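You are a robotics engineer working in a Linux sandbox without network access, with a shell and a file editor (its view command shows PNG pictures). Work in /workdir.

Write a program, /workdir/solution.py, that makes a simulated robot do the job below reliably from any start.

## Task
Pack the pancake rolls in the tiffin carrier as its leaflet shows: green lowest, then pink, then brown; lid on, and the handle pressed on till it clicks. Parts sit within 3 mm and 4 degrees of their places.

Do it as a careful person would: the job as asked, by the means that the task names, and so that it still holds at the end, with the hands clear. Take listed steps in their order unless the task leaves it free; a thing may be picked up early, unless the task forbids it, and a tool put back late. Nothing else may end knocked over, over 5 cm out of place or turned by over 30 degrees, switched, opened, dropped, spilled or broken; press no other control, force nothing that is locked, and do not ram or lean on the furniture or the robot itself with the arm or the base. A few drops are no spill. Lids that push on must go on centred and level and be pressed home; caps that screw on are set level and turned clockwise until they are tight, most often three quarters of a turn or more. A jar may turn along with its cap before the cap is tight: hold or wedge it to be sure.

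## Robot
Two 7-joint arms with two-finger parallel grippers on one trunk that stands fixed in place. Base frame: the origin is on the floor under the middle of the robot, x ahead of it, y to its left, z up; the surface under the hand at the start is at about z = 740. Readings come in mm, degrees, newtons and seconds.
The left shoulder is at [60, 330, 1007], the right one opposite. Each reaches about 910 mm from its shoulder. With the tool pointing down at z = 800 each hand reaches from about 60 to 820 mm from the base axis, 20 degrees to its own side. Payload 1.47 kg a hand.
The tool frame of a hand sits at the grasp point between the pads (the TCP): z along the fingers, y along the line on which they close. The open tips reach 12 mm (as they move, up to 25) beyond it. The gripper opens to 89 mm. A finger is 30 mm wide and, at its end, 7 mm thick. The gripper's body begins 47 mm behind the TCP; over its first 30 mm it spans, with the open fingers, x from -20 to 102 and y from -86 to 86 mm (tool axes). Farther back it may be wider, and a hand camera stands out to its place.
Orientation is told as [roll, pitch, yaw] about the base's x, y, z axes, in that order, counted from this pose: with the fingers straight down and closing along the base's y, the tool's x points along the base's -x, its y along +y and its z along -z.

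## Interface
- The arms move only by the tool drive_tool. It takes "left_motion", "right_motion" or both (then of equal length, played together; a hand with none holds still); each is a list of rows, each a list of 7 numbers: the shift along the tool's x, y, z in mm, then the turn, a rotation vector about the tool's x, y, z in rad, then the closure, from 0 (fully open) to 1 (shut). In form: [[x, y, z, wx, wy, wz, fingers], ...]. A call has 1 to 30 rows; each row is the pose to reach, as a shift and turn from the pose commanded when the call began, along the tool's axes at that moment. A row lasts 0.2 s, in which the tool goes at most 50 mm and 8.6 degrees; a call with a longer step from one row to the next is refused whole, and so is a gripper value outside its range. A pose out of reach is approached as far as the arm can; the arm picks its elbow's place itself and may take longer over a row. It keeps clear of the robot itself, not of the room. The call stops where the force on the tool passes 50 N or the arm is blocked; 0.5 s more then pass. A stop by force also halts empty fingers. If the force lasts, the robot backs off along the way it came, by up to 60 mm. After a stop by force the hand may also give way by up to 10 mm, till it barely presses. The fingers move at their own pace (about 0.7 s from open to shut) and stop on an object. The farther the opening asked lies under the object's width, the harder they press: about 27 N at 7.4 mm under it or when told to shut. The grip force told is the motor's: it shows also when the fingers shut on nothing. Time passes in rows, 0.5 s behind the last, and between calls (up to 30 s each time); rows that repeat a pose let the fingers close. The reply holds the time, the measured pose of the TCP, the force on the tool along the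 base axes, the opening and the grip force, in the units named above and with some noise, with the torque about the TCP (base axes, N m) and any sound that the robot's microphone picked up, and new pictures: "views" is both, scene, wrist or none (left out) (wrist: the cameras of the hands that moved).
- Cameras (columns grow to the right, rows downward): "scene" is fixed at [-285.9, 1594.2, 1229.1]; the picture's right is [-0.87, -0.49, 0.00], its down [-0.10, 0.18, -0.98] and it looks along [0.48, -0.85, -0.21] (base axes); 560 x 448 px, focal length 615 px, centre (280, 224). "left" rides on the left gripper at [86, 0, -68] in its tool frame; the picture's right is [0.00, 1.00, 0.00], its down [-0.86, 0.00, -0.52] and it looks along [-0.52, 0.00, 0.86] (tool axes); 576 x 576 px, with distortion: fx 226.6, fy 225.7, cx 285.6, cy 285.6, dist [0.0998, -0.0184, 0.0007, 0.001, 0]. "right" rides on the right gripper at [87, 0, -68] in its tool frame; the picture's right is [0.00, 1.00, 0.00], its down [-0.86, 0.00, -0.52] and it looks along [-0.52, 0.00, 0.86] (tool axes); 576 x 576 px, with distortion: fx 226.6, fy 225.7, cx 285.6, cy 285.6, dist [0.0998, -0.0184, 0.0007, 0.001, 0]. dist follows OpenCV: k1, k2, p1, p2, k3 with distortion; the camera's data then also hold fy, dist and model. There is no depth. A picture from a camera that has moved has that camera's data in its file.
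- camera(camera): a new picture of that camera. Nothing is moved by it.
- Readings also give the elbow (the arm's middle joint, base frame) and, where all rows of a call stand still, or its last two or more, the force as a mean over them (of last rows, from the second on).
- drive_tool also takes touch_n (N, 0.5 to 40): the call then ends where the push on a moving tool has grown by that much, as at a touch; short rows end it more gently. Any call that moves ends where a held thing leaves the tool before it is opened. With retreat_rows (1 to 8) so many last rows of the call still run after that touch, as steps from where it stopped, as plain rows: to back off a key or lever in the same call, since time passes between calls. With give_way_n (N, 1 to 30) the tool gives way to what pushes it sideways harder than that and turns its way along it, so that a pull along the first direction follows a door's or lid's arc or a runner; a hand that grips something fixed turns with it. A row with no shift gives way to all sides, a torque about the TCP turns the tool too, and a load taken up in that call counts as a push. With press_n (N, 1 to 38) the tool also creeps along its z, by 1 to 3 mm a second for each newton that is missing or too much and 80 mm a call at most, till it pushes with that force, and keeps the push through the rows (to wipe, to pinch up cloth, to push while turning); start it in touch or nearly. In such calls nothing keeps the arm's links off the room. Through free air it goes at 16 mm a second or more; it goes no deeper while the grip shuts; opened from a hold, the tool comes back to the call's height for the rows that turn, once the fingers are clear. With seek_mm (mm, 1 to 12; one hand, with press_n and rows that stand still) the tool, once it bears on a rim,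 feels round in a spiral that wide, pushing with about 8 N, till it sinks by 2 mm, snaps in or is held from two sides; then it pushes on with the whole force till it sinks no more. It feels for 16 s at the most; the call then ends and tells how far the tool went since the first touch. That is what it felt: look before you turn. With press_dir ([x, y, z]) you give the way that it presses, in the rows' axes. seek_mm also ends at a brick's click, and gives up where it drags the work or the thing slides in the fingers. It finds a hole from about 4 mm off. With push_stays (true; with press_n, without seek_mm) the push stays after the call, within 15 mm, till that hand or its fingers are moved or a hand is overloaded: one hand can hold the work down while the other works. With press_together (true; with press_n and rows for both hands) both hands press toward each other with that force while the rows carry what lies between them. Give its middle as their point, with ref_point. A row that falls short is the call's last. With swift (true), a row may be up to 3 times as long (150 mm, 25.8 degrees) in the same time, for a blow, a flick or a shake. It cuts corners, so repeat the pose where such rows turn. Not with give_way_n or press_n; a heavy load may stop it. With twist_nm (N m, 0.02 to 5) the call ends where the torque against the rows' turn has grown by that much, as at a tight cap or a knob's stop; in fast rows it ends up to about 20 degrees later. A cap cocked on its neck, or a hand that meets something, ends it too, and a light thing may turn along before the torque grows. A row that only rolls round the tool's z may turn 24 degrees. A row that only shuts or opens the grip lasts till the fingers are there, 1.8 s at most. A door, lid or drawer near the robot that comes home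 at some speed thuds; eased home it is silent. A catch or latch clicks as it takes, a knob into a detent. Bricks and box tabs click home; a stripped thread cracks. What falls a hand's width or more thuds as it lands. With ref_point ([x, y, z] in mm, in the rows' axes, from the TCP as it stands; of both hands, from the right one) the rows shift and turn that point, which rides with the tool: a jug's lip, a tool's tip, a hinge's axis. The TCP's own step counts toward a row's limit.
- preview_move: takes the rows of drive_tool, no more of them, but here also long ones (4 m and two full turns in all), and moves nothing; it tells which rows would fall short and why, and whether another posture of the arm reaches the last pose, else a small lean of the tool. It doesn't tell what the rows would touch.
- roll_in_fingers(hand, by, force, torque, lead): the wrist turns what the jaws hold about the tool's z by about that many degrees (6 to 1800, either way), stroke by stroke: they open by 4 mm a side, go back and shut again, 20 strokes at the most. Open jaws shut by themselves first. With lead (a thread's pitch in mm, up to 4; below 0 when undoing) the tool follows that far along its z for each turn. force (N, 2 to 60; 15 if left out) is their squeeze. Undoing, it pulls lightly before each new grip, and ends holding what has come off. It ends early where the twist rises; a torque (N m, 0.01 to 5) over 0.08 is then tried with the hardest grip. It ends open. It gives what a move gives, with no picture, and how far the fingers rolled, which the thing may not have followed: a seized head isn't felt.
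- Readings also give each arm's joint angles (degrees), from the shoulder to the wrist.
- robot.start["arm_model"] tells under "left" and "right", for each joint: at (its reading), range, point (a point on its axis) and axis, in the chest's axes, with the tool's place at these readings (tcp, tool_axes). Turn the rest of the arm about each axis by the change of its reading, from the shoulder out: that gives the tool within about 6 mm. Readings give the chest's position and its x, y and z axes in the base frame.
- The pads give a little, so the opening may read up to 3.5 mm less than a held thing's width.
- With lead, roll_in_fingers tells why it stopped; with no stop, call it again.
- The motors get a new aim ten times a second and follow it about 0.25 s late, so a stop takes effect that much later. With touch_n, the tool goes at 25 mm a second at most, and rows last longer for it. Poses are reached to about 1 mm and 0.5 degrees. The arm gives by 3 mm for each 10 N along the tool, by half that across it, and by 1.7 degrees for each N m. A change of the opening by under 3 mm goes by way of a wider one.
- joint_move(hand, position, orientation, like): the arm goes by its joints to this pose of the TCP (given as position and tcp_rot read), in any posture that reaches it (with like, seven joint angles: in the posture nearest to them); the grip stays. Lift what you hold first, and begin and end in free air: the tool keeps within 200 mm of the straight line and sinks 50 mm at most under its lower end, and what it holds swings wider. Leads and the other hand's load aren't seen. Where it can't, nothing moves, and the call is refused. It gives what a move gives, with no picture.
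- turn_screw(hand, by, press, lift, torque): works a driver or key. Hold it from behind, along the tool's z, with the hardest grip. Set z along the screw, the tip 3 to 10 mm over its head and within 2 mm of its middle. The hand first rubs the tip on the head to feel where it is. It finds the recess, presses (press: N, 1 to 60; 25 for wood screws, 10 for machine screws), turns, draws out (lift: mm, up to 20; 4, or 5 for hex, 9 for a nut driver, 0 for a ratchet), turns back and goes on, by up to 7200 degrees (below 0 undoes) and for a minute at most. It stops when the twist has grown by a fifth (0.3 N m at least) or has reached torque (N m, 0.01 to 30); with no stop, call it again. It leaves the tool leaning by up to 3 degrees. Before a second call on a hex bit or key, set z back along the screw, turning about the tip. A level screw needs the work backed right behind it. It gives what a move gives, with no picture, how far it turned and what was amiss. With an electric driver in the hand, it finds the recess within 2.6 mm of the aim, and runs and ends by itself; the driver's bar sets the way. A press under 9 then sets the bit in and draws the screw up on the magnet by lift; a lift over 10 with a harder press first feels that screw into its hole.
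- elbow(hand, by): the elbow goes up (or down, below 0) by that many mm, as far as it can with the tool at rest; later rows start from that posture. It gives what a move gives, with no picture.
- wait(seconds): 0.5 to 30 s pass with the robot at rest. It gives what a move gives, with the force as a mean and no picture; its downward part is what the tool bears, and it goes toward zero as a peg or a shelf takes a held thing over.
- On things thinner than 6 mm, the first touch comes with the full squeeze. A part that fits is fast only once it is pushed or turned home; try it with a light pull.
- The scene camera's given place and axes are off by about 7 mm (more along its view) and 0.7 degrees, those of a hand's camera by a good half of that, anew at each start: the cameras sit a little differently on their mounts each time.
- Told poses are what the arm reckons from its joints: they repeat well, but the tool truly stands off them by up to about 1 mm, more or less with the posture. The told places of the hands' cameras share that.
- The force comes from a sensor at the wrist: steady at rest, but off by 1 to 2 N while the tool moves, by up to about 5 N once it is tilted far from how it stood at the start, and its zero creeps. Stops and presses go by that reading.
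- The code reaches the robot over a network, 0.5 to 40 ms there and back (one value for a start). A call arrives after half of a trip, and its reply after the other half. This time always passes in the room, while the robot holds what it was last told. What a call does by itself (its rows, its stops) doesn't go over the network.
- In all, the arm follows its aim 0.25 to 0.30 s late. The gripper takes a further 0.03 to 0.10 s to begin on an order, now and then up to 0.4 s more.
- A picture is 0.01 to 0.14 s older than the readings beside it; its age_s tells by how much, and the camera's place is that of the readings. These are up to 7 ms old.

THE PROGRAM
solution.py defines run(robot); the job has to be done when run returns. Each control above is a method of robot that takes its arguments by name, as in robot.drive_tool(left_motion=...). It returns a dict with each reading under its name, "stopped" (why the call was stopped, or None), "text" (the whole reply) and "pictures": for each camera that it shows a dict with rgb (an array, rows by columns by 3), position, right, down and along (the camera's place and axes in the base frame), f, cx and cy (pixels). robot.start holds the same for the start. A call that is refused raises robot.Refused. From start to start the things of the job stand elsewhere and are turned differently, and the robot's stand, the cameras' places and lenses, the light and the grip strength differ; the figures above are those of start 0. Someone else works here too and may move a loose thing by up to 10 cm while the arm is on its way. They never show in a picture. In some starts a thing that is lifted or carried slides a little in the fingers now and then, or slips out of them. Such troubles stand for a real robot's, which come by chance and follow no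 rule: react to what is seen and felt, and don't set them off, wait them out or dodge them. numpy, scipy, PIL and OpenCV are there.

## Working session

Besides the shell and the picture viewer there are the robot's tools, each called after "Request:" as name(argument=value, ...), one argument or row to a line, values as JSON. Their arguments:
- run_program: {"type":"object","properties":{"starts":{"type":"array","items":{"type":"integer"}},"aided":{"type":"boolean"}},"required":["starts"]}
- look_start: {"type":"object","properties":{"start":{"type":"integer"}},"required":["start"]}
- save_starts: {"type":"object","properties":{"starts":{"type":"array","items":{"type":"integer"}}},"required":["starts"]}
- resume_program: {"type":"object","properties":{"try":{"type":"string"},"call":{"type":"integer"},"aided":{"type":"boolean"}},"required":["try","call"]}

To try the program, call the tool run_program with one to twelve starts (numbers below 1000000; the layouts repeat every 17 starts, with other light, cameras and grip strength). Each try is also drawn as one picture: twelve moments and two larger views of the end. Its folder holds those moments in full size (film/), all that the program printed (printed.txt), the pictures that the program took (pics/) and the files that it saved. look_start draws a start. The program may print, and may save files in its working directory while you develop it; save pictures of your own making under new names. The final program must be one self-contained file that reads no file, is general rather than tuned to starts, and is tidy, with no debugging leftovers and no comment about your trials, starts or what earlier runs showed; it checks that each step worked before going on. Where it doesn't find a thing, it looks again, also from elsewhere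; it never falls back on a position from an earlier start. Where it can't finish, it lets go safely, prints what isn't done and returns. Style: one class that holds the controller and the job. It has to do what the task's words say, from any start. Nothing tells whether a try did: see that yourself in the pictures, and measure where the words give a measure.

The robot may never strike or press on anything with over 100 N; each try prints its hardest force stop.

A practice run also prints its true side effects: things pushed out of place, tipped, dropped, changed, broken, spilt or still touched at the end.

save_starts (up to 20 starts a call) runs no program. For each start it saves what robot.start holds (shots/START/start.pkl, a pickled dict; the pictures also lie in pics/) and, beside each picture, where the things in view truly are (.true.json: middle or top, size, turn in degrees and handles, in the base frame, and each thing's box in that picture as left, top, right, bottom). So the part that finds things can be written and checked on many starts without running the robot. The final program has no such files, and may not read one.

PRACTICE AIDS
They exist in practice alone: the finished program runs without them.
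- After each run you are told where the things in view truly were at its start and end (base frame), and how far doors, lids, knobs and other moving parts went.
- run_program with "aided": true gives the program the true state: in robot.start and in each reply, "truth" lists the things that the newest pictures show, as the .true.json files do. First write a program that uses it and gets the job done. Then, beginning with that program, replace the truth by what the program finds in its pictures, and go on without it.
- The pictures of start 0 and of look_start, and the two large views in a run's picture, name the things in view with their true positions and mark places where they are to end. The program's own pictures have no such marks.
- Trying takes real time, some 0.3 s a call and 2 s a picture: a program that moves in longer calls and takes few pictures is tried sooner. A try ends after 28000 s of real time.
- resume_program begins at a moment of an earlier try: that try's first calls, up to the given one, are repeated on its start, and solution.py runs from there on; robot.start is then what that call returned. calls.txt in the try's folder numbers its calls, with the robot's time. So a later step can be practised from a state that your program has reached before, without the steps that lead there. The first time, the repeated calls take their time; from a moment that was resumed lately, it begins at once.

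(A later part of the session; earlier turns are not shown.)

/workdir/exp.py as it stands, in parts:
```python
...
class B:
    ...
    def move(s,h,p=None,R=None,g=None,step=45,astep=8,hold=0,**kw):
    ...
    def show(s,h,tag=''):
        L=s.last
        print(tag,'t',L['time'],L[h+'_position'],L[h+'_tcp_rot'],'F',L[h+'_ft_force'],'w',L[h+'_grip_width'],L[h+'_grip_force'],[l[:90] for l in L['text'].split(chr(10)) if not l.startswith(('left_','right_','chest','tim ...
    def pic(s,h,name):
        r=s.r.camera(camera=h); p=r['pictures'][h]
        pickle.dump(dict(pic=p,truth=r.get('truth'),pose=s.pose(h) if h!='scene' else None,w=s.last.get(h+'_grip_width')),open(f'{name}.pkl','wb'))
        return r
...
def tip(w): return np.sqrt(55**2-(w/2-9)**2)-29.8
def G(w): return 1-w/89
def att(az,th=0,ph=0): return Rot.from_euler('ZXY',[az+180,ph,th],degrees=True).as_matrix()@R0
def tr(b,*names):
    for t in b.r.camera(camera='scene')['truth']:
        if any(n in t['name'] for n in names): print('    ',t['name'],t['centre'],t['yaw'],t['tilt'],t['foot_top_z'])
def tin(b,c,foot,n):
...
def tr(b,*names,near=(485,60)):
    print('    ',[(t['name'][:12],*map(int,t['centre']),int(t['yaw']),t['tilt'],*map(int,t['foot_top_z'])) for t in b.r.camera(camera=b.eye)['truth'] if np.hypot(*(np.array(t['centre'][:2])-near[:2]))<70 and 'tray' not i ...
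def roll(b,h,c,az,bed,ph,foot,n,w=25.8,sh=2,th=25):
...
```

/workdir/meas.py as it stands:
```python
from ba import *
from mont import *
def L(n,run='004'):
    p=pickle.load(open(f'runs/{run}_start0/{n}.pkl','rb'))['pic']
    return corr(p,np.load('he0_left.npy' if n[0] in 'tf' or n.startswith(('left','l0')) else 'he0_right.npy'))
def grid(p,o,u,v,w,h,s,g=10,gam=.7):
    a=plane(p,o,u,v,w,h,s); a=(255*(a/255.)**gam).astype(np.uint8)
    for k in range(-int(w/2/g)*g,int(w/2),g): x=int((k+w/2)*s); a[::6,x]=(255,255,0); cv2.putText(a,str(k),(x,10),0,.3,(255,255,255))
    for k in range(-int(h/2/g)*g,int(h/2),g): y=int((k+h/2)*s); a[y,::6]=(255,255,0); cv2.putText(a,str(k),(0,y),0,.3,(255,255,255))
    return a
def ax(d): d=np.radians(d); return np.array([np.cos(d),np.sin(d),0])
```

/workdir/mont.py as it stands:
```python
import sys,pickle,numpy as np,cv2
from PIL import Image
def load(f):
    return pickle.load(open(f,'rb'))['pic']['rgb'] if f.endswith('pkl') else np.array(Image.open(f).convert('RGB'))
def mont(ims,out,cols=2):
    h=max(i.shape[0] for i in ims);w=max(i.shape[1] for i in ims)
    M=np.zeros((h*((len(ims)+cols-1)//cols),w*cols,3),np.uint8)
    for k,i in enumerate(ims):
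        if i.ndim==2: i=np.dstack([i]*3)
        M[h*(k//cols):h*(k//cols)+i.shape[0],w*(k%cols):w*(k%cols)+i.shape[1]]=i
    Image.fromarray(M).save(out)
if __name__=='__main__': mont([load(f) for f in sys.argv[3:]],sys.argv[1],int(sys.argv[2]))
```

Request:
resume_program(
  try="005_start0",
  call=37,
  aided=true,
)

```text
start 0: the program ran to its end; ended at 134 s after 69 calls; force stops 0; side effects: none; picture: runs/006_start0/film.png
truly, at the start (base frame, mm): carrier frame middle [485.0, 60.0, 830.0], turned -86.0 degrees; enamel tin middle [543.0, 280.0, 766.0], turned -135.0 degrees; green pancake roll middle [745.0, 44.0, 752.0], turned 74.0 degrees; green pancake roll middle [579.0, -120.0, 756.0], turned 148.0 degrees; green pancake roll middle [325.0, -117.0, 752.0], turned 90.0 degrees; enamel tin middle [543.0, 460.0, 766.0], turned -135.0 degrees; pink pancake roll middle [518.0, -206.0, 756.0], turned -161.0 degrees; pink pancake roll middle [424.0, -350.0, 752.0], turned -21.0 degrees; pink pancake roll middle [651.0, -218.0, 756.0], turned -77.0 degrees; enamel tin middle [717.0, 280.0, 766.0], turned -135.0 degrees; brown pancake roll middle [687.0, -423.0, 752.0], turned 39.0 degrees; brown pancake roll middle [619.0, 88.0, 752.0], turned -96.0 degrees; brown pancake roll middle [587.0, -305.0, 756.0], turned -20.0 degrees; enamel lid middle [717.0, 460.0, 762.0], turned -90.0 degrees; carrier handle middle [728.0, -220.0, 778.0], turned -90.0 degrees; white parts tray middle [618.0, -220.0, 746.0], turned -90.0 degrees
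truly, at the end (base frame, mm): carrier frame middle [485.0, 59.0, 830.0], turned -87.0 degrees; enamel tin middle [485.0, 58.0, 767.0], turned -88.0 degrees; green pancake roll middle [745.0, 44.0, 752.0], turned 74.0 degrees; green pancake roll middle [482.0, 99.0, 761.0], turned -178.0 degrees; green pancake roll middle [325.0, -117.0, 752.0], turned 90.0 degrees; enamel tin middle [543.0, 460.0, 766.0], turned -135.0 degrees; pink pancake roll middle [519.0, -208.0, 756.0], turned -160.0 degrees; pink pancake roll middle [424.0, -350.0, 752.0], turned -21.0 degrees; pink pancake roll middle [651.0, -218.0, 756.0], turned -77.0 degrees; enamel tin middle [717.0, 280.0, 766.0], turned -135.0 degrees; brown pancake roll middle [687.0, -423.0, 752.0], turned 39.0 degrees; brown pancake roll middle [619.0, 88.0, 752.0], turned -96.0 degrees; brown pancake roll middle [485.0, 57.0, 761.0], turned 4.0 degrees; enamel lid middle [717.0, 460.0, 762.0], turned -90.0 degrees; carrier handle middle [728.0, -220.0, 778.0], turned -90.0 degrees; white parts tray middle [618.0, -220.0, 746.0], turned -90.0 degrees
ht joints allow a turn about the tool's z of: [140.0, -200.0]"]
     [('brown pancak', 588, -306, 948, -20, 0, 935, 960)]
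down t 129.1 [479.2, 56.4, 784.9] [-0.1, 15.0, -175.8] F [-0.2, 0.1, 0.4] w 25.4 1.0 ["right joints allow a turn about the tool's z of: [170.0, -260.0]", 'stopped in row 17 (right hand): the force on the tool changed by as much as was asked; the']
[479.1  57.6 786.2]
     [('carrier fram', 485, 59, 830, -87, 0, 740, 920), ('enamel tin', 485, 58, 767, -88, 0, 745, 790), ('green pancak', 483, 96, 761, -176, 0, 749, 773), ('brown pancak', 485, 57, 764, 4, 1, 751, 777)]
     [('carrier fram', 485, 59, 830, -87, 0, 740, 920), ('enamel tin', 485, 58, 767, -88, 0, 745, 790), ('green pancak', 482, 99, 761, -178, 0, 749, 773), ('brown pancak', 485, 57, 761, 4, 0, 749, 773)]
     [('carrier fram', 485, 59, 830, -87, 0, 740, 920), ('enamel tin', 485, 58, 767, -88, 0, 745, 790), ('green pancak', 482, 99, 761, -178, 0, 749, 773), ('brown pancak', 485, 57, 761, 4, 0, 749, 773)]
```

```bash
cd /workdir; R=$(ls -d runs/* | tail -1); cut -c1-600 $R/printed.txt | sed 's/ *$//'; python3 mont.py pics/a.png 3 $R/aa.pkl $R/ab.pkl $R/cb.pkl
```

```text
[ 0.42261826 -0.1573787  -0.89253894]
(40, 40.6, 51.6) (25.8, 26.5, 52.6) (40, 40.6, 53.5) (25.4, 25.4, 54.5) (40, 40.6, 55.5) (25, 25.4, 56.5) (40, 40.6, 57.4) (26.2, 26.5, 58.4) (40, 40.6, 59.4) (26.6, 26.5, 60.3) (25.9, 26.5, 61.1) (25.2, 25.4, 62.4) (24.5, 25.4, 63.2) (23.5, 23.0, 64.5) (22.5, 23.0, 65.2) (21.3, 20.7, 66.5) (20, 20.7, 67.3) (18.5, 18.7, 68.6)
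grip t 74.0 [658.9, -108.0, 776.5] [-13.0, 24.6, 140.3] F [0.0, -0.5, -0.1] w 26.1 0.7 ["right joints allow a turn about the tool's z of: [150.0, -290.0]"]
up t 76.4 [658.9, -107.2, 969.8] [-13.0, 24.6, 140.4] F [0.2, -0.4, -0.5] w 26.1 1.0 ["right joints allow a turn about the tool's z of: [100.0, -270.0]"]
     [('green pancak', 669, -109, 948, 146, 1, 936, 961)]
down t 84.0 [474.0, 91.2, 789.1] [-12.8, 24.6, 178.6] F [0.6, 0.0, -0.1] w 26.1 0.2 ["right joints allow a turn about the tool's z of: [180.0, -280.0]", 'stopped in row 15 (right hand): the force on the tool changed by as much as was asked; the']
[473.5  92.9 784.4]
     [('carrier fram', 485, 59, 830, -87, 0, 740, 920), ('enamel tin', 485, 58, 767, -88, 0, 745, 790), ('green pancak', 483, 96, 766, -176, 2, 753, 780)]
     [('carrier fram', 485, 59, 830, -87, 0, 740, 920), ('enamel tin', 485, 58, 767, -88, 0, 745, 790), ('green pancak', 483, 96, 761, -176, 0, 749, 773)]
     [('carrier fram', 485, 59, 830, -87, 0, 740, 920), ('enamel tin', 485, 58, 767, -88, 0, 745, 790), ('green pancak', 483, 96, 761, -176, 0, 749, 773)]
grip t 96.2 [507.7, -204.5, 776.2] [12.8, 24.4, -155.4] F [-0.8, 0.9, 1.7] w 27.3 0.6 ["right joints allow a turn about the tool's z of: [90.0, -250.0]"]
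up t 98.5 [508.3, -205.5, 969.8] [13.0, 24.4, -155.4] F [0.2, -0.3, -0.3] w 26.9 0.0 ["right joints allow a turn about the tool's z of: [220.0, -200.0]"]
     [('pink pancake', 519, -208, 756, -160, 0, 744, 768)]
down t 106.0 [476.7, 24.4, 788.9] [13.1, 24.2, -170.6] F [0.3, -0.9, 0.2] w 26.9 0.1 ["right joints allow a turn about the tool's z of: [90.0, -260.0]", 'stopped in row 16 (right hand): the force on the tool changed by as much as was asked; the']
[477.1  21.7 784.4]
     [('carrier fram', 485, 59, 830, -87, 0, 740, 920), ('enamel tin', 485, 58, 767, -88, 0, 745, 790), ('green pancak', 483, 96, 761, -176, 0, 749, 773)]
     [('carrier fram', 485, 59, 830, -87, 0, 740, 920), ('enamel tin', 485, 58, 767, -88, 0, 745, 790), ('green pancak', 483, 96, 761, -176, 0, 749, 773)]
     [('carrier fram', 485, 59, 830, -87, 0, 740, 920), ('enamel tin', 485, 58, 767, -88, 0, 745, 790), ('green pancak', 483, 96, 761, -176, 0, 749, 773)]
grip t 117.4 [581.8, -303.3, 777.2] [0.0, 15.0, 160.2] F [0.2, -0.4, 0.2] w 25.4 1.0 ["right joints allow a turn about the tool's z of: [190.0, -250.0]"]
up t 119.8 [582.4, -303.6, 968.6] [0.0, 15.0, 160.2] F [0.2, -0.5, -0.7] w 25.4 1.2 ["right joints allow a turn about the tool's z of: [140.0, -200.0]"]
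     [('brown pancak', 588, -306, 948, -20, 0, 935, 960)]
down t 129.1 [479.2, 56.4, 784.9] [-0.1, 15.0, -175.8] F [-0.2, 0.1, 0.4] w 25.4 1.0 ["right joints allow a turn about the tool's z of: [170.0, -260.0]", 'stopped in row 17 (right hand): the force on the tool changed by as much as was asked; the']
[479.1  57.6 786.2]
     [('carrier fram', 485, 59, 830, -87, 0, 740, 920), ('enamel tin', 485, 58, 767, -88, 0, 745, 790), ('green pancak', 483, 96, 761, -176, 0, 749, 773), ('brown pancak', 485, 57, 764, 4, 1, 751, 777)]
     [('carrier fram', 485, 59, 830, -87, 0, 740, 920), ('enamel tin', 485, 58, 767, -88, 0, 745, 790), ('green pancak', 482, 99, 761, -178, 0, 749, 773), ('brown pancak', 485, 57, 761, 4, 0, 749, 773)]
     [('carrier fram', 485, 59, 830, -87, 0, 740, 920), ('enamel tin', 485, 58, 767, -88, 0, 745, 790), ('green pancak', 482, 99, 761, -178, 0, 749, 773), ('brown pancak', 485, 57, 761, 4, 0, 749, 773)]
```

View /workdir/pics/a.png

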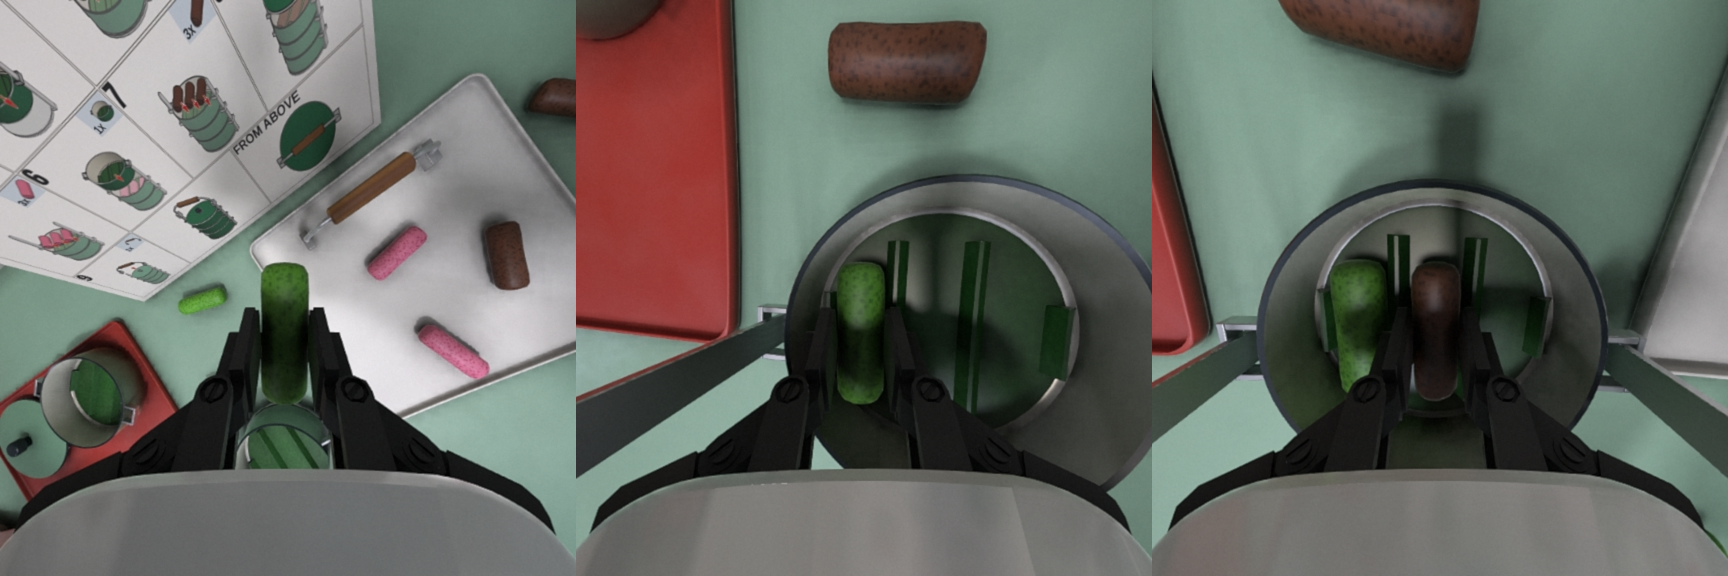

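```bash
cd /workdir; python3 -c "
from meas import *
im=load('runs/006_start0/film.png')[600:]
p=L('ab','006'); u,v=ax(-88),ax(182)
a=grid(p,[485,58.3,749],u,v,150,60,8.5,g=5,gam=.5); print((p['position']-[485,58,749])@np.array([u,v,[0,0,1]]).T)
p=L('left08'); b=grid(p,[543,280,748],ax(45),ax(-45),150,30,8.5,g=5,gam=.5)
mont([im,a,b],'pics/a.png',1)
Image.fromarray(np.vstack([im[:,:1275],a,b])).save('pics/a.png')
"
```

```text
[-13.95 -37.99 137.2 ]
```

View /workdir/pics/a.png

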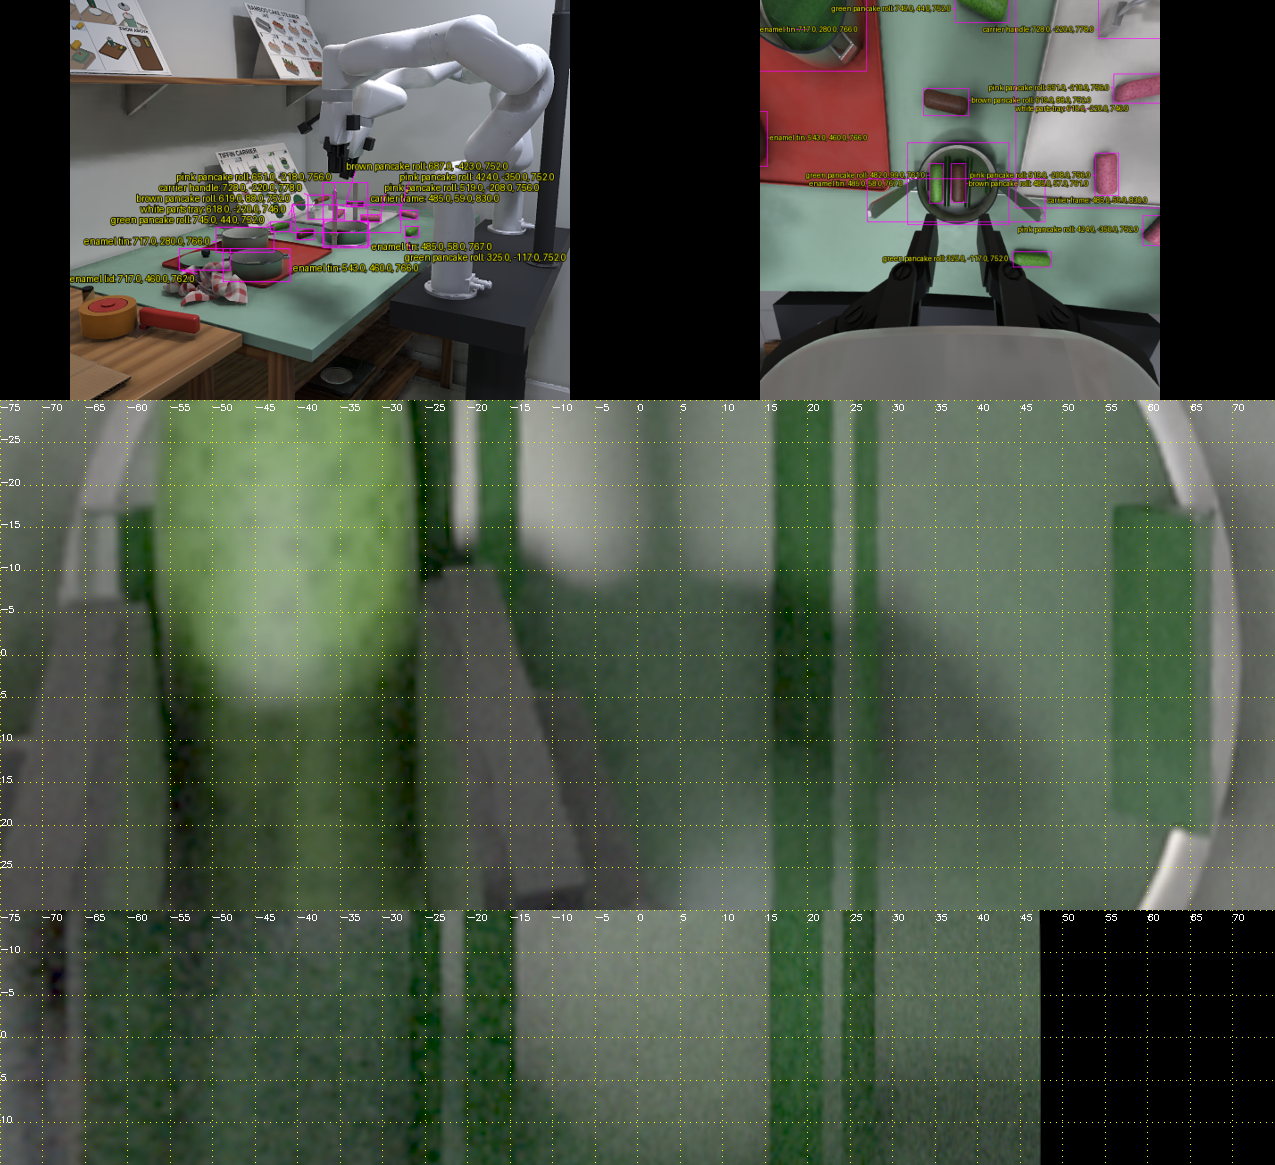

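```bash
cd /workdir; sed -i "s/'left_','right_','chest'/'left_','right_','left joints','right joints','chest'/; s/l\[:90\]/l[:150]/" exp.py; cp exp.py solution.py; cat >> solution.py <<'E'
def run(robot):
    b=B(robot); h='right'
    roll(b,h,(519,-208,756),20,-1,15,745,'b',w=22.8,sh=.5,th=22)
    b.move('right',[380,-280,1040],att(0))
    b.eye=h='left'
    b.move(h,[500,450,950],att(45,15)); tin(b,(543,460),788,'t2')
    b.move(h,[600,330,980],att(45,15)); tin(b,(717,280),831,'t3')
    R=att(10,15); g=np.array([717,460,764.])-R[:,2]*tip(24)
    b.move(h,g+Z*150,R,g=G(45)); b.move(h,g+Z*40,hold=1); b.pic(h,'l1'); b.move(h,g,step=15); b.move(h,g=1,hold=2); b.show(h,'lid')
    b.move(h,g+Z*190,hold=2); b.show(h); b.pic(h,'l2'); tr(b,near=(717,460))
    R=att(3,15); g=np.array([485,59,764.+128])-R[:,2]*tip(24)
    b.move(h,g+Z*62,R); b.move(h,g+Z*20,step=15,hold=1); b.pic(h,'l3'); b.move(h,g-Z*10,step=3,touch_n=5); b.show(h); tr(b)
    b.move(h,g=G(45),hold=1); b.move(h,g+Z*90); tr(b); b.pic(h,'l4'); b.move('left',[350,380,1040],att(0))
    b.eye=h='right'
    R=att(90,0,-10); print(R[:,2]); g=np.array([728,-220,802.5])-R[:,2]*(tip(20)-12)
    b.move(h,g+Z*100,R,g=G(42)); b.move(h,g+Z*50,hold=1); b.pic(h,'h1'); b.move(h,g,step=15); b.move(h,g=1,hold=2); b.show(h,'handle')
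    b.move(h,g+Z*200-[80,0,0],hold=2); b.show(h); b.pic(h,'h2'); tr(b,near=(648,-220))
    R=att(93,0,-10); g=np.array([485,59,920+58.5])-R[:,2]*(tip(20)-12)
    b.move(h,g+Z*24,R); b.move(h,g+Z*4,step=10,hold=1); b.pic(h,'h3'); b.show(h); tr(b)
    b.move(h,g-Z*30,step=2,touch_n=5); b.show(h); b.pic(h,'h4'); tr(b)
    for i in range(4):
        b.move(h,b.cmd[h][0]-Z*3,step=1,hold=2); b.show(h); tr(b)
    print(' '*1500)
E
tail -1 runs/006_start0/calls.txt
```

```text
106 134.2 s drive_tool
```

Request:
resume_program(
  try="006_start0",
  call=106,
  aided=true,
)

```text
start 0: the program ran to its end; ended at 252 s after 99 calls; force stops 0; side effects: rantang handle is still touched; picture: runs/007_start0/film.png
truly, at the start (base frame, mm): carrier frame middle [485.0, 60.0, 830.0], turned -86.0 degrees; enamel tin middle [543.0, 280.0, 766.0], turned -135.0 degrees; green pancake roll middle [745.0, 44.0, 752.0], turned 74.0 degrees; green pancake roll middle [579.0, -120.0, 756.0], turned 148.0 degrees; green pancake roll middle [325.0, -117.0, 752.0], turned 90.0 degrees; enamel tin middle [543.0, 460.0, 766.0], turned -135.0 degrees; pink pancake roll middle [518.0, -206.0, 756.0], turned -161.0 degrees; pink pancake roll middle [424.0, -350.0, 752.0], turned -21.0 degrees; pink pancake roll middle [651.0, -218.0, 756.0], turned -77.0 degrees; enamel tin middle [717.0, 280.0, 766.0], turned -135.0 degrees; brown pancake roll middle [687.0, -423.0, 752.0], turned 39.0 degrees; brown pancake roll middle [619.0, 88.0, 752.0], turned -96.0 degrees; brown pancake roll middle [587.0, -305.0, 756.0], turned -20.0 degrees; enamel lid middle [717.0, 460.0, 762.0], turned -90.0 degrees; carrier handle middle [728.0, -220.0, 778.0], turned -90.0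 degrees; white parts tray middle [618.0, -220.0, 746.0], turned -90.0 degrees
truly, at the end (base frame, mm): carrier frame middle [485.0, 59.0, 830.0], turned -87.0 degrees; enamel tin middle [484.0, 57.0, 767.0], turned -88.0 degrees; green pancake roll middle [745.0, 44.0, 752.0], turned 74.0 degrees; green pancake roll middle [325.0, -117.0, 752.0], turned 90.0 degrees; enamel tin middle [485.0, 57.0, 812.0], turned -88.0 degrees; pink pancake roll middle [424.0, -350.0, 752.0], turned -21.0 degrees; pink pancake roll middle [651.0, -218.0, 756.0], turned -77.0 degrees; enamel tin middle [486.0, 58.0, 857.0], turned -88.0 degrees; brown pancake roll middle [619.0, 88.0, 752.0], turned -96.0 degrees; enamel lid middle [486.0, 59.0, 891.0], turned -97.0 degrees; carrier handle middle [485.0, 59.0, 936.0], turned -87.0 degrees; white parts tray middle [619.0, -220.0, 746.0], turned -90.0 degrees; red parts tray middle [630.0, 370.0, 746.0], turned -90.0 degrees; red checked napkin middle [555.0, 636.0, 763.0], its own corners [[554.0, 731.0, 741.0], [655.0, 673.0, 741.0], [584.0, 586.0, 744.0], [464.0, 652.0, 741.0]], 19% lying open; carrier leaflet middle [893.0, -76.0, 873.0], turned -91.0 degrees
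 11.4] w 20.3 27.1 
     [('carrier fram', 485, 59, 830, -87, 0, 740, 920), ('enamel tin', 484, 57, 767, -88, 0, 745, 790), ('green pancak', 482, 98, 761, -178, 0, 749, 773), ('enamel tin', 485, 57, 812, -88, 0, 790, 835), ('pink pancake', 486, 14, 761, -175, 1, 749, 773), ('enamel tin', 486, 58, 857, -88, 0, 835, 880), ('brown pancak', 484, 60, 761, 0, 0, 749, 773), ('enamel lid', 486, 59, 891, -97, 0, 873, 909), ('carrier hand', 485, 59, 936, -87, 0, 902, 971)]
 t 252.3 [487.2, 59.9, 973.1] [-9.3, 0.1, -87.0] F [-1.1, -2.5, 15.7] w 20.3 27.0 
     [('carrier fram', 485, 59, 830, -87, 0, 740, 920), ('enamel tin', 484, 57, 767, -88, 0, 745, 790), ('green pancak', 482, 98, 761, -178, 0, 749, 773), ('enamel tin', 485, 57, 812, -88, 0, 790, 835), ('pink pancake', 486, 14, 761, -175, 1, 749, 773), ('enamel tin', 486, 58, 857, -88, 0, 835, 880), ('brown pancak', 484, 60, 761, 0, 0, 749, 773), ('enamel lid', 486, 59, 891, -97, 0, 873, 909), ('carrier hand', 485, 59, 936, -87, 0, 902, 971)]
```

```bash
cd /workdir; R=$(ls -d runs/* | tail -1); cut -c1-600 $R/printed.txt | sed "s/ *$//; s/: the force on the tool changed.*//; s/[,']//g; s/enamel //g; s/carrier //g"; python3 mont.py pics/a.png 3 $R/l1.pkl $R/l3.pkl $R/l4.pkl $R/h1.pkl $R/h3.pkl $R/h4.pkl
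```

```text
grip t 141.7 [509.1 -205.2 776.7] [16.1 21.1 -154.1] F [0.4 -0.2 -0.4] w 23.0 2.3 [stopped in row 3 (right hand): the held thing left the tool; the commanded pose is now the measured one]
up t 144.8 [508.7 -207.3 970.0] [16.1 21.2 -154.1] F [0.3 -0.6 -0.6] w 23.0 1.4
     [(pink pancake 518 -210 950 -160 3 937 963)]
down t 152.9 [478.5 20.1 781.5] [16.2 21.4 -169.9] F [1.0 -0.4 0.4] w 23.0 1.3 ["stopped in row 17 (right hand)
[478.2  21.5 784.6]
     [(fram 485 59 830 -87 0 740 920) (tin 485 58 767 -88 0 745 790) (green pancak 482 99 761 -178 0 749 773) (pink pancake 487 15 761 -176 4 748 774) (brown pancak 485 57 761 4 0 749 773)]
     [(fram 485 59 830 -87 0 740 920) (tin 484 58 767 -88 0 745 790) (green pancak 482 99 761 -178 0 749 773) (pink pancake 487 15 761 -174 1 749 774) (brown pancak 485 58 761 2 0 749 773)]
     [(fram 485 59 830 -87 0 740 920) (tin 484 57 767 -88 0 745 790) (green pancak 482 98 761 -178 0 749 773) (pink pancake 486 14 761 -175 1 749 774) (brown pancak 484 60 761 0 0 749 773)]
grip t 165.2 [488.9 505.3 788.7] [-0.4 15.2 -134.9] F [-0.4 -0.3 0.7] w 5.9 26.4
lift t 168.8 [489.1 504.7 989.1] [-0.1 14.9 -134.9] F [0.2 -0.2 -1.1] w 5.9 26.8
     [(fram 485 59 830 -87 0 740 920) (tin 484 57 767 -88 0 745 790) (green pancak 482 98 761 -178 0 749 773) (pink pancake 486 14 761 -175 1 749 774) (brown pancak 484 60 761 0 0 749 773)]
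     [(fram 485 59 830 -87 0 740 920) (tin 484 57 767 -88 0 745 790) (green pancak 482 98 761 -178 0 749 773) (tin 484 58 913 -88 1 889 936) (pink pancake 486 14 761 -175 1 749 774) (brown pancak 484 60 761 0 0 749 773)]
in t 175.9 [416.3 48.5 916.3] [-0.3 14.9 -86.2] F [0.2 -0.3 -1.0] w 5.9 25.9
down t 180.2 [416.6 48.4 834.7] [-0.2 15.0 -86.2] F [0.2 -0.6 0.2] w 5.9 26.1 ["stopped in row 19 (left hand)
[416.11499133  48.77822078 832.84507367]
     [(fram 485 59 830 -87 0 740 920) (tin 484 57 767 -88 0 745 790) (green pancak 482 98 761 -178 0 749 773) (tin 485 57 813 -88 0 790 836) (pink pancake 486 14 761 -175 1 749 774) (brown pancak 484 60 761 0 0 749 773)]
     [(fram 485 59 830 -87 0 740 920) (tin 484 57 767 -88 0 745 790) (green pancak 482 98 761 -178 0 749 773) (tin 485 57 812 -88 0 790 835) (pink pancake 486 14 761 -175 1 749 774) (brown pancak 484 60 761 0 0 749 773)]
grip t 189.8 [661.8 325.8 789.5] [-0.1 15.1 -134.9] F [0.0 0.4 0.8] w 5.9 26.4
lift t 193.3 [661.6 326.1 989.7] [0.0 15.0 -134.9] F [0.1 -0.1 -1.4] w 5.9 26.2
     [(fram 485 59 830 -87 0 740 920) (tin 484 57 767 -88 0 745 790) (green pancak 482 98 761 -178 0 749 773) (tin 485 57 812 -88 0 790 835) (pink pancake 486 14 761 -175 1 749 774) (brown pancak 484 60 761 0 0 749 773)]
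     [(fram 485 59 830 -87 0 740 920) (tin 484 57 767 -88 0 745 790) (green pancak 482 98 761 -178 0 749 773) (tin 485 57 812 -88 0 790 835) (pink pancake 486 14 761 -175 1 749 774) (tin 483 58 913 -88 1 889 936) (brown pancak 484 60 761 0 0 749 773)]
in t 199.8 [415.7 48.9 916.9] [0.3 15.0 -86.0] F [0.7 0.0 -1.0] w 5.9 26.0
down t 202.3 [415.7 49.0 880.7] [0.3 15.0 -86.0] F [0.7 -0.3 0.6] w 5.9 26.2 ["stopped in row 9 (left hand)
[416.11499133  48.77822078 875.84507367]
     [(fram 485 59 830 -87 0 740 920) (tin 484 57 767 -88 0 745 790) (green pancak 482 98 761 -178 0 749 773) (tin 485 57 812 -88 0 790 835) (pink pancake 486 14 761 -175 1 749 774) (tin 484 58 859 -88 1 835 882) (brown pancak 484 60 761 0 0 749 773)]
     [(fram 485 59 830 -87 0 740 920) (tin 484 57 767 -88 0 745 790) (green pancak 482 98 761 -178 0 749 773) (tin 485 57 812 -88 0 790 835) (pink pancake 486 14 761 -175 1 749 773) (tin 484 58 857 -88 0 835 880) (brown pancak 484 60 761 0 0 749 773)]
lid t 214.2 [708.4 460.7 788.3] [-0.1 15.1 -170.0] F [-0.3 -0.1 2.3] w 25.0 26.8
 t 216.2 [708.6 460.4 977.5] [0.0 15.1 -170.0] F [0.6 -0.3 -1.0] w 25.0 27.1
     [(lid 716 462 951 -90 0 933 969)]
 t 222.7 [478.9 58.6 917.1] [-0.2 14.7 -176.7] F [0.3 -0.7 0.8] w 25.0 26.9 ["stopped in row 9 (left hand)
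     [(fram 485 59 830 -87 0 740 920) (tin 484 57 767 -88 0 745 790) (green pancak 482 98 761 -178 0 749 773) (tin 485 57 812 -88 0 790 835) (pink pancake 486 14 761 -175 1 749 774) (tin 486 58 857 -88 0 835 880) (brown pancak 484 60 761 0 0 749 773) (lid 486 59 891 -97 0 873 909)]
     [(fram 485 59 830 -87 0 740 920) (tin 484 57 767 -88 0 745 790) (green pancak 482 98 761 -178 0 749 773) (tin 485 57 812 -88 0 790 835) (pink pancake 486 14 761 -175 1 749 773) (tin 486 58 857 -88 0 835 880) (brown pancak 484 60 761 0 0 749 773) (lid 486 59 891 -97 0 873 909)]
[-1.73648178e-01  2.77555756e-17 -9.84807753e-01]
handle t 235.5 [730.3 -219.7 815.2] [-9.2 -0.1 -94.5] F [0.4 0.3 0.4] w 20.7 27.1
 t 237.4 [650.1 -219.9 1014.9] [-9.2 -0.1 -94.4] F [0.4 -0.3 -1.0] w 20.3 26.6
     [(pink pancake 651 -218 756 -77 0 744 768) (hand 648 -220 978 -95 1 944 1012)]
 t 242.4 [486.4 58.9 994.2] [-10.1 0.0 -87.0] F [0.5 -0.1 -1.0] w 20.3 27.1
     [(fram 485 59 830 -87 0 740 920) (tin 484 57 767 -88 0 745 790) (green pancak 482 98 761 -178 0 749 773) (tin 485 57 812 -88 0 790 835) (pink pancake 486 14 761 -175 1 749 773) (tin 486 58 857 -88 0 835 880) (brown pancak 484 60 761 0 0 749 773) (lid 486 59 891 -97 0 873 909) (hand 484 58 957 -87 2 923 992)]
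 t 245.8 [487.2 60.0 973.2] [-9.3 0.0 -87.0] F [0.5 0.7 -1.7] w 20.3 27.5 [heard: snap "stopped in row 14 (right hand)
     [(fram 485 59 830 -87 0 740 920) (tin 484 57 767 -88 0 745 790) (green pancak 482 98 761 -178 0 749 773) (tin 485 57 812 -88 0 790 835) (pink pancake 486 14 761 -175 1 749 773) (tin 486 58 857 -88 0 835 880) (brown pancak 484 60 761 0 0 749 773) (lid 486 59 891 -97 0 873 909) (hand 485 59 936 -87 0 902 971)]
 t 247.4 [487.1 59.9 973.2] [-9.3 0.0 -87.0] F [2.5 1.2 2.4] w 20.3 26.2
     [(fram 485 59 830 -87 0 740 920) (tin 484 57 767 -88 0 745 790) (green pancak 482 98 761 -178 0 749 773) (tin 485 57 812 -88 0 790 835) (pink pancake 486 14 761 -175 1 749 773) (tin 486 58 857 -88 0 835 880) (brown pancak 484 60 761 0 0 749 773) (lid 486 59 891 -97 0 873 909) (hand 485 59 936 -87 0 902 971)]
 t 249.0 [487.1 59.9 973.2] [-9.3 0.0 -87.0] F [1.4 0.1 7.0] w 20.3 27.0
     [(fram 485 59 830 -87 0 740 920) (tin 484 57 767 -88 0 745 790) (green pancak 482 98 761 -178 0 749 773) (tin 485 57 812 -88 0 790 835) (pink pancake 486 14 761 -175 1 749 773) (tin 486 58 857 -88 0 835 880) (brown pancak 484 60 761 0 0 749 773) (lid 486 59 891 -97 0 873 909) (hand 485 59 936 -87 0 902 971)]
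 t 250.7 [487.2 59.9 973.2] [-9.3 0.0 -87.0] F [0.2 -1.2 11.4] w 20.3 27.1
     [(fram 485 59 830 -87 0 740 920) (tin 484 57 767 -88 0 745 790) (green pancak 482 98 761 -178 0 749 773) (tin 485 57 812 -88 0 790 835) (pink pancake 486 14 761 -175 1 749 773) (tin 486 58 857 -88 0 835 880) (brown pancak 484 60 761 0 0 749 773) (lid 486 59 891 -97 0 873 909) (hand 485 59 936 -87 0 902 971)]
 t 252.3 [487.2 59.9 973.1] [-9.3 0.1 -87.0] F [-1.1 -2.5 15.7] w 20.3 27.0
     [(fram 485 59 830 -87 0 740 920) (tin 484 57 767 -88 0 745 790) (green pancak 482 98 761 -178 0 749 773) (tin 485 57 812 -88 0 790 835) (pink pancake 486 14 761 -175 1 749 773) (tin 486 58 857 -88 0 835 880) (brown pancak 484 60 761 0 0 749 773) (lid 486 59 891 -97 0 873 909) (hand 485 59 936 -87 0 902 971)]
```

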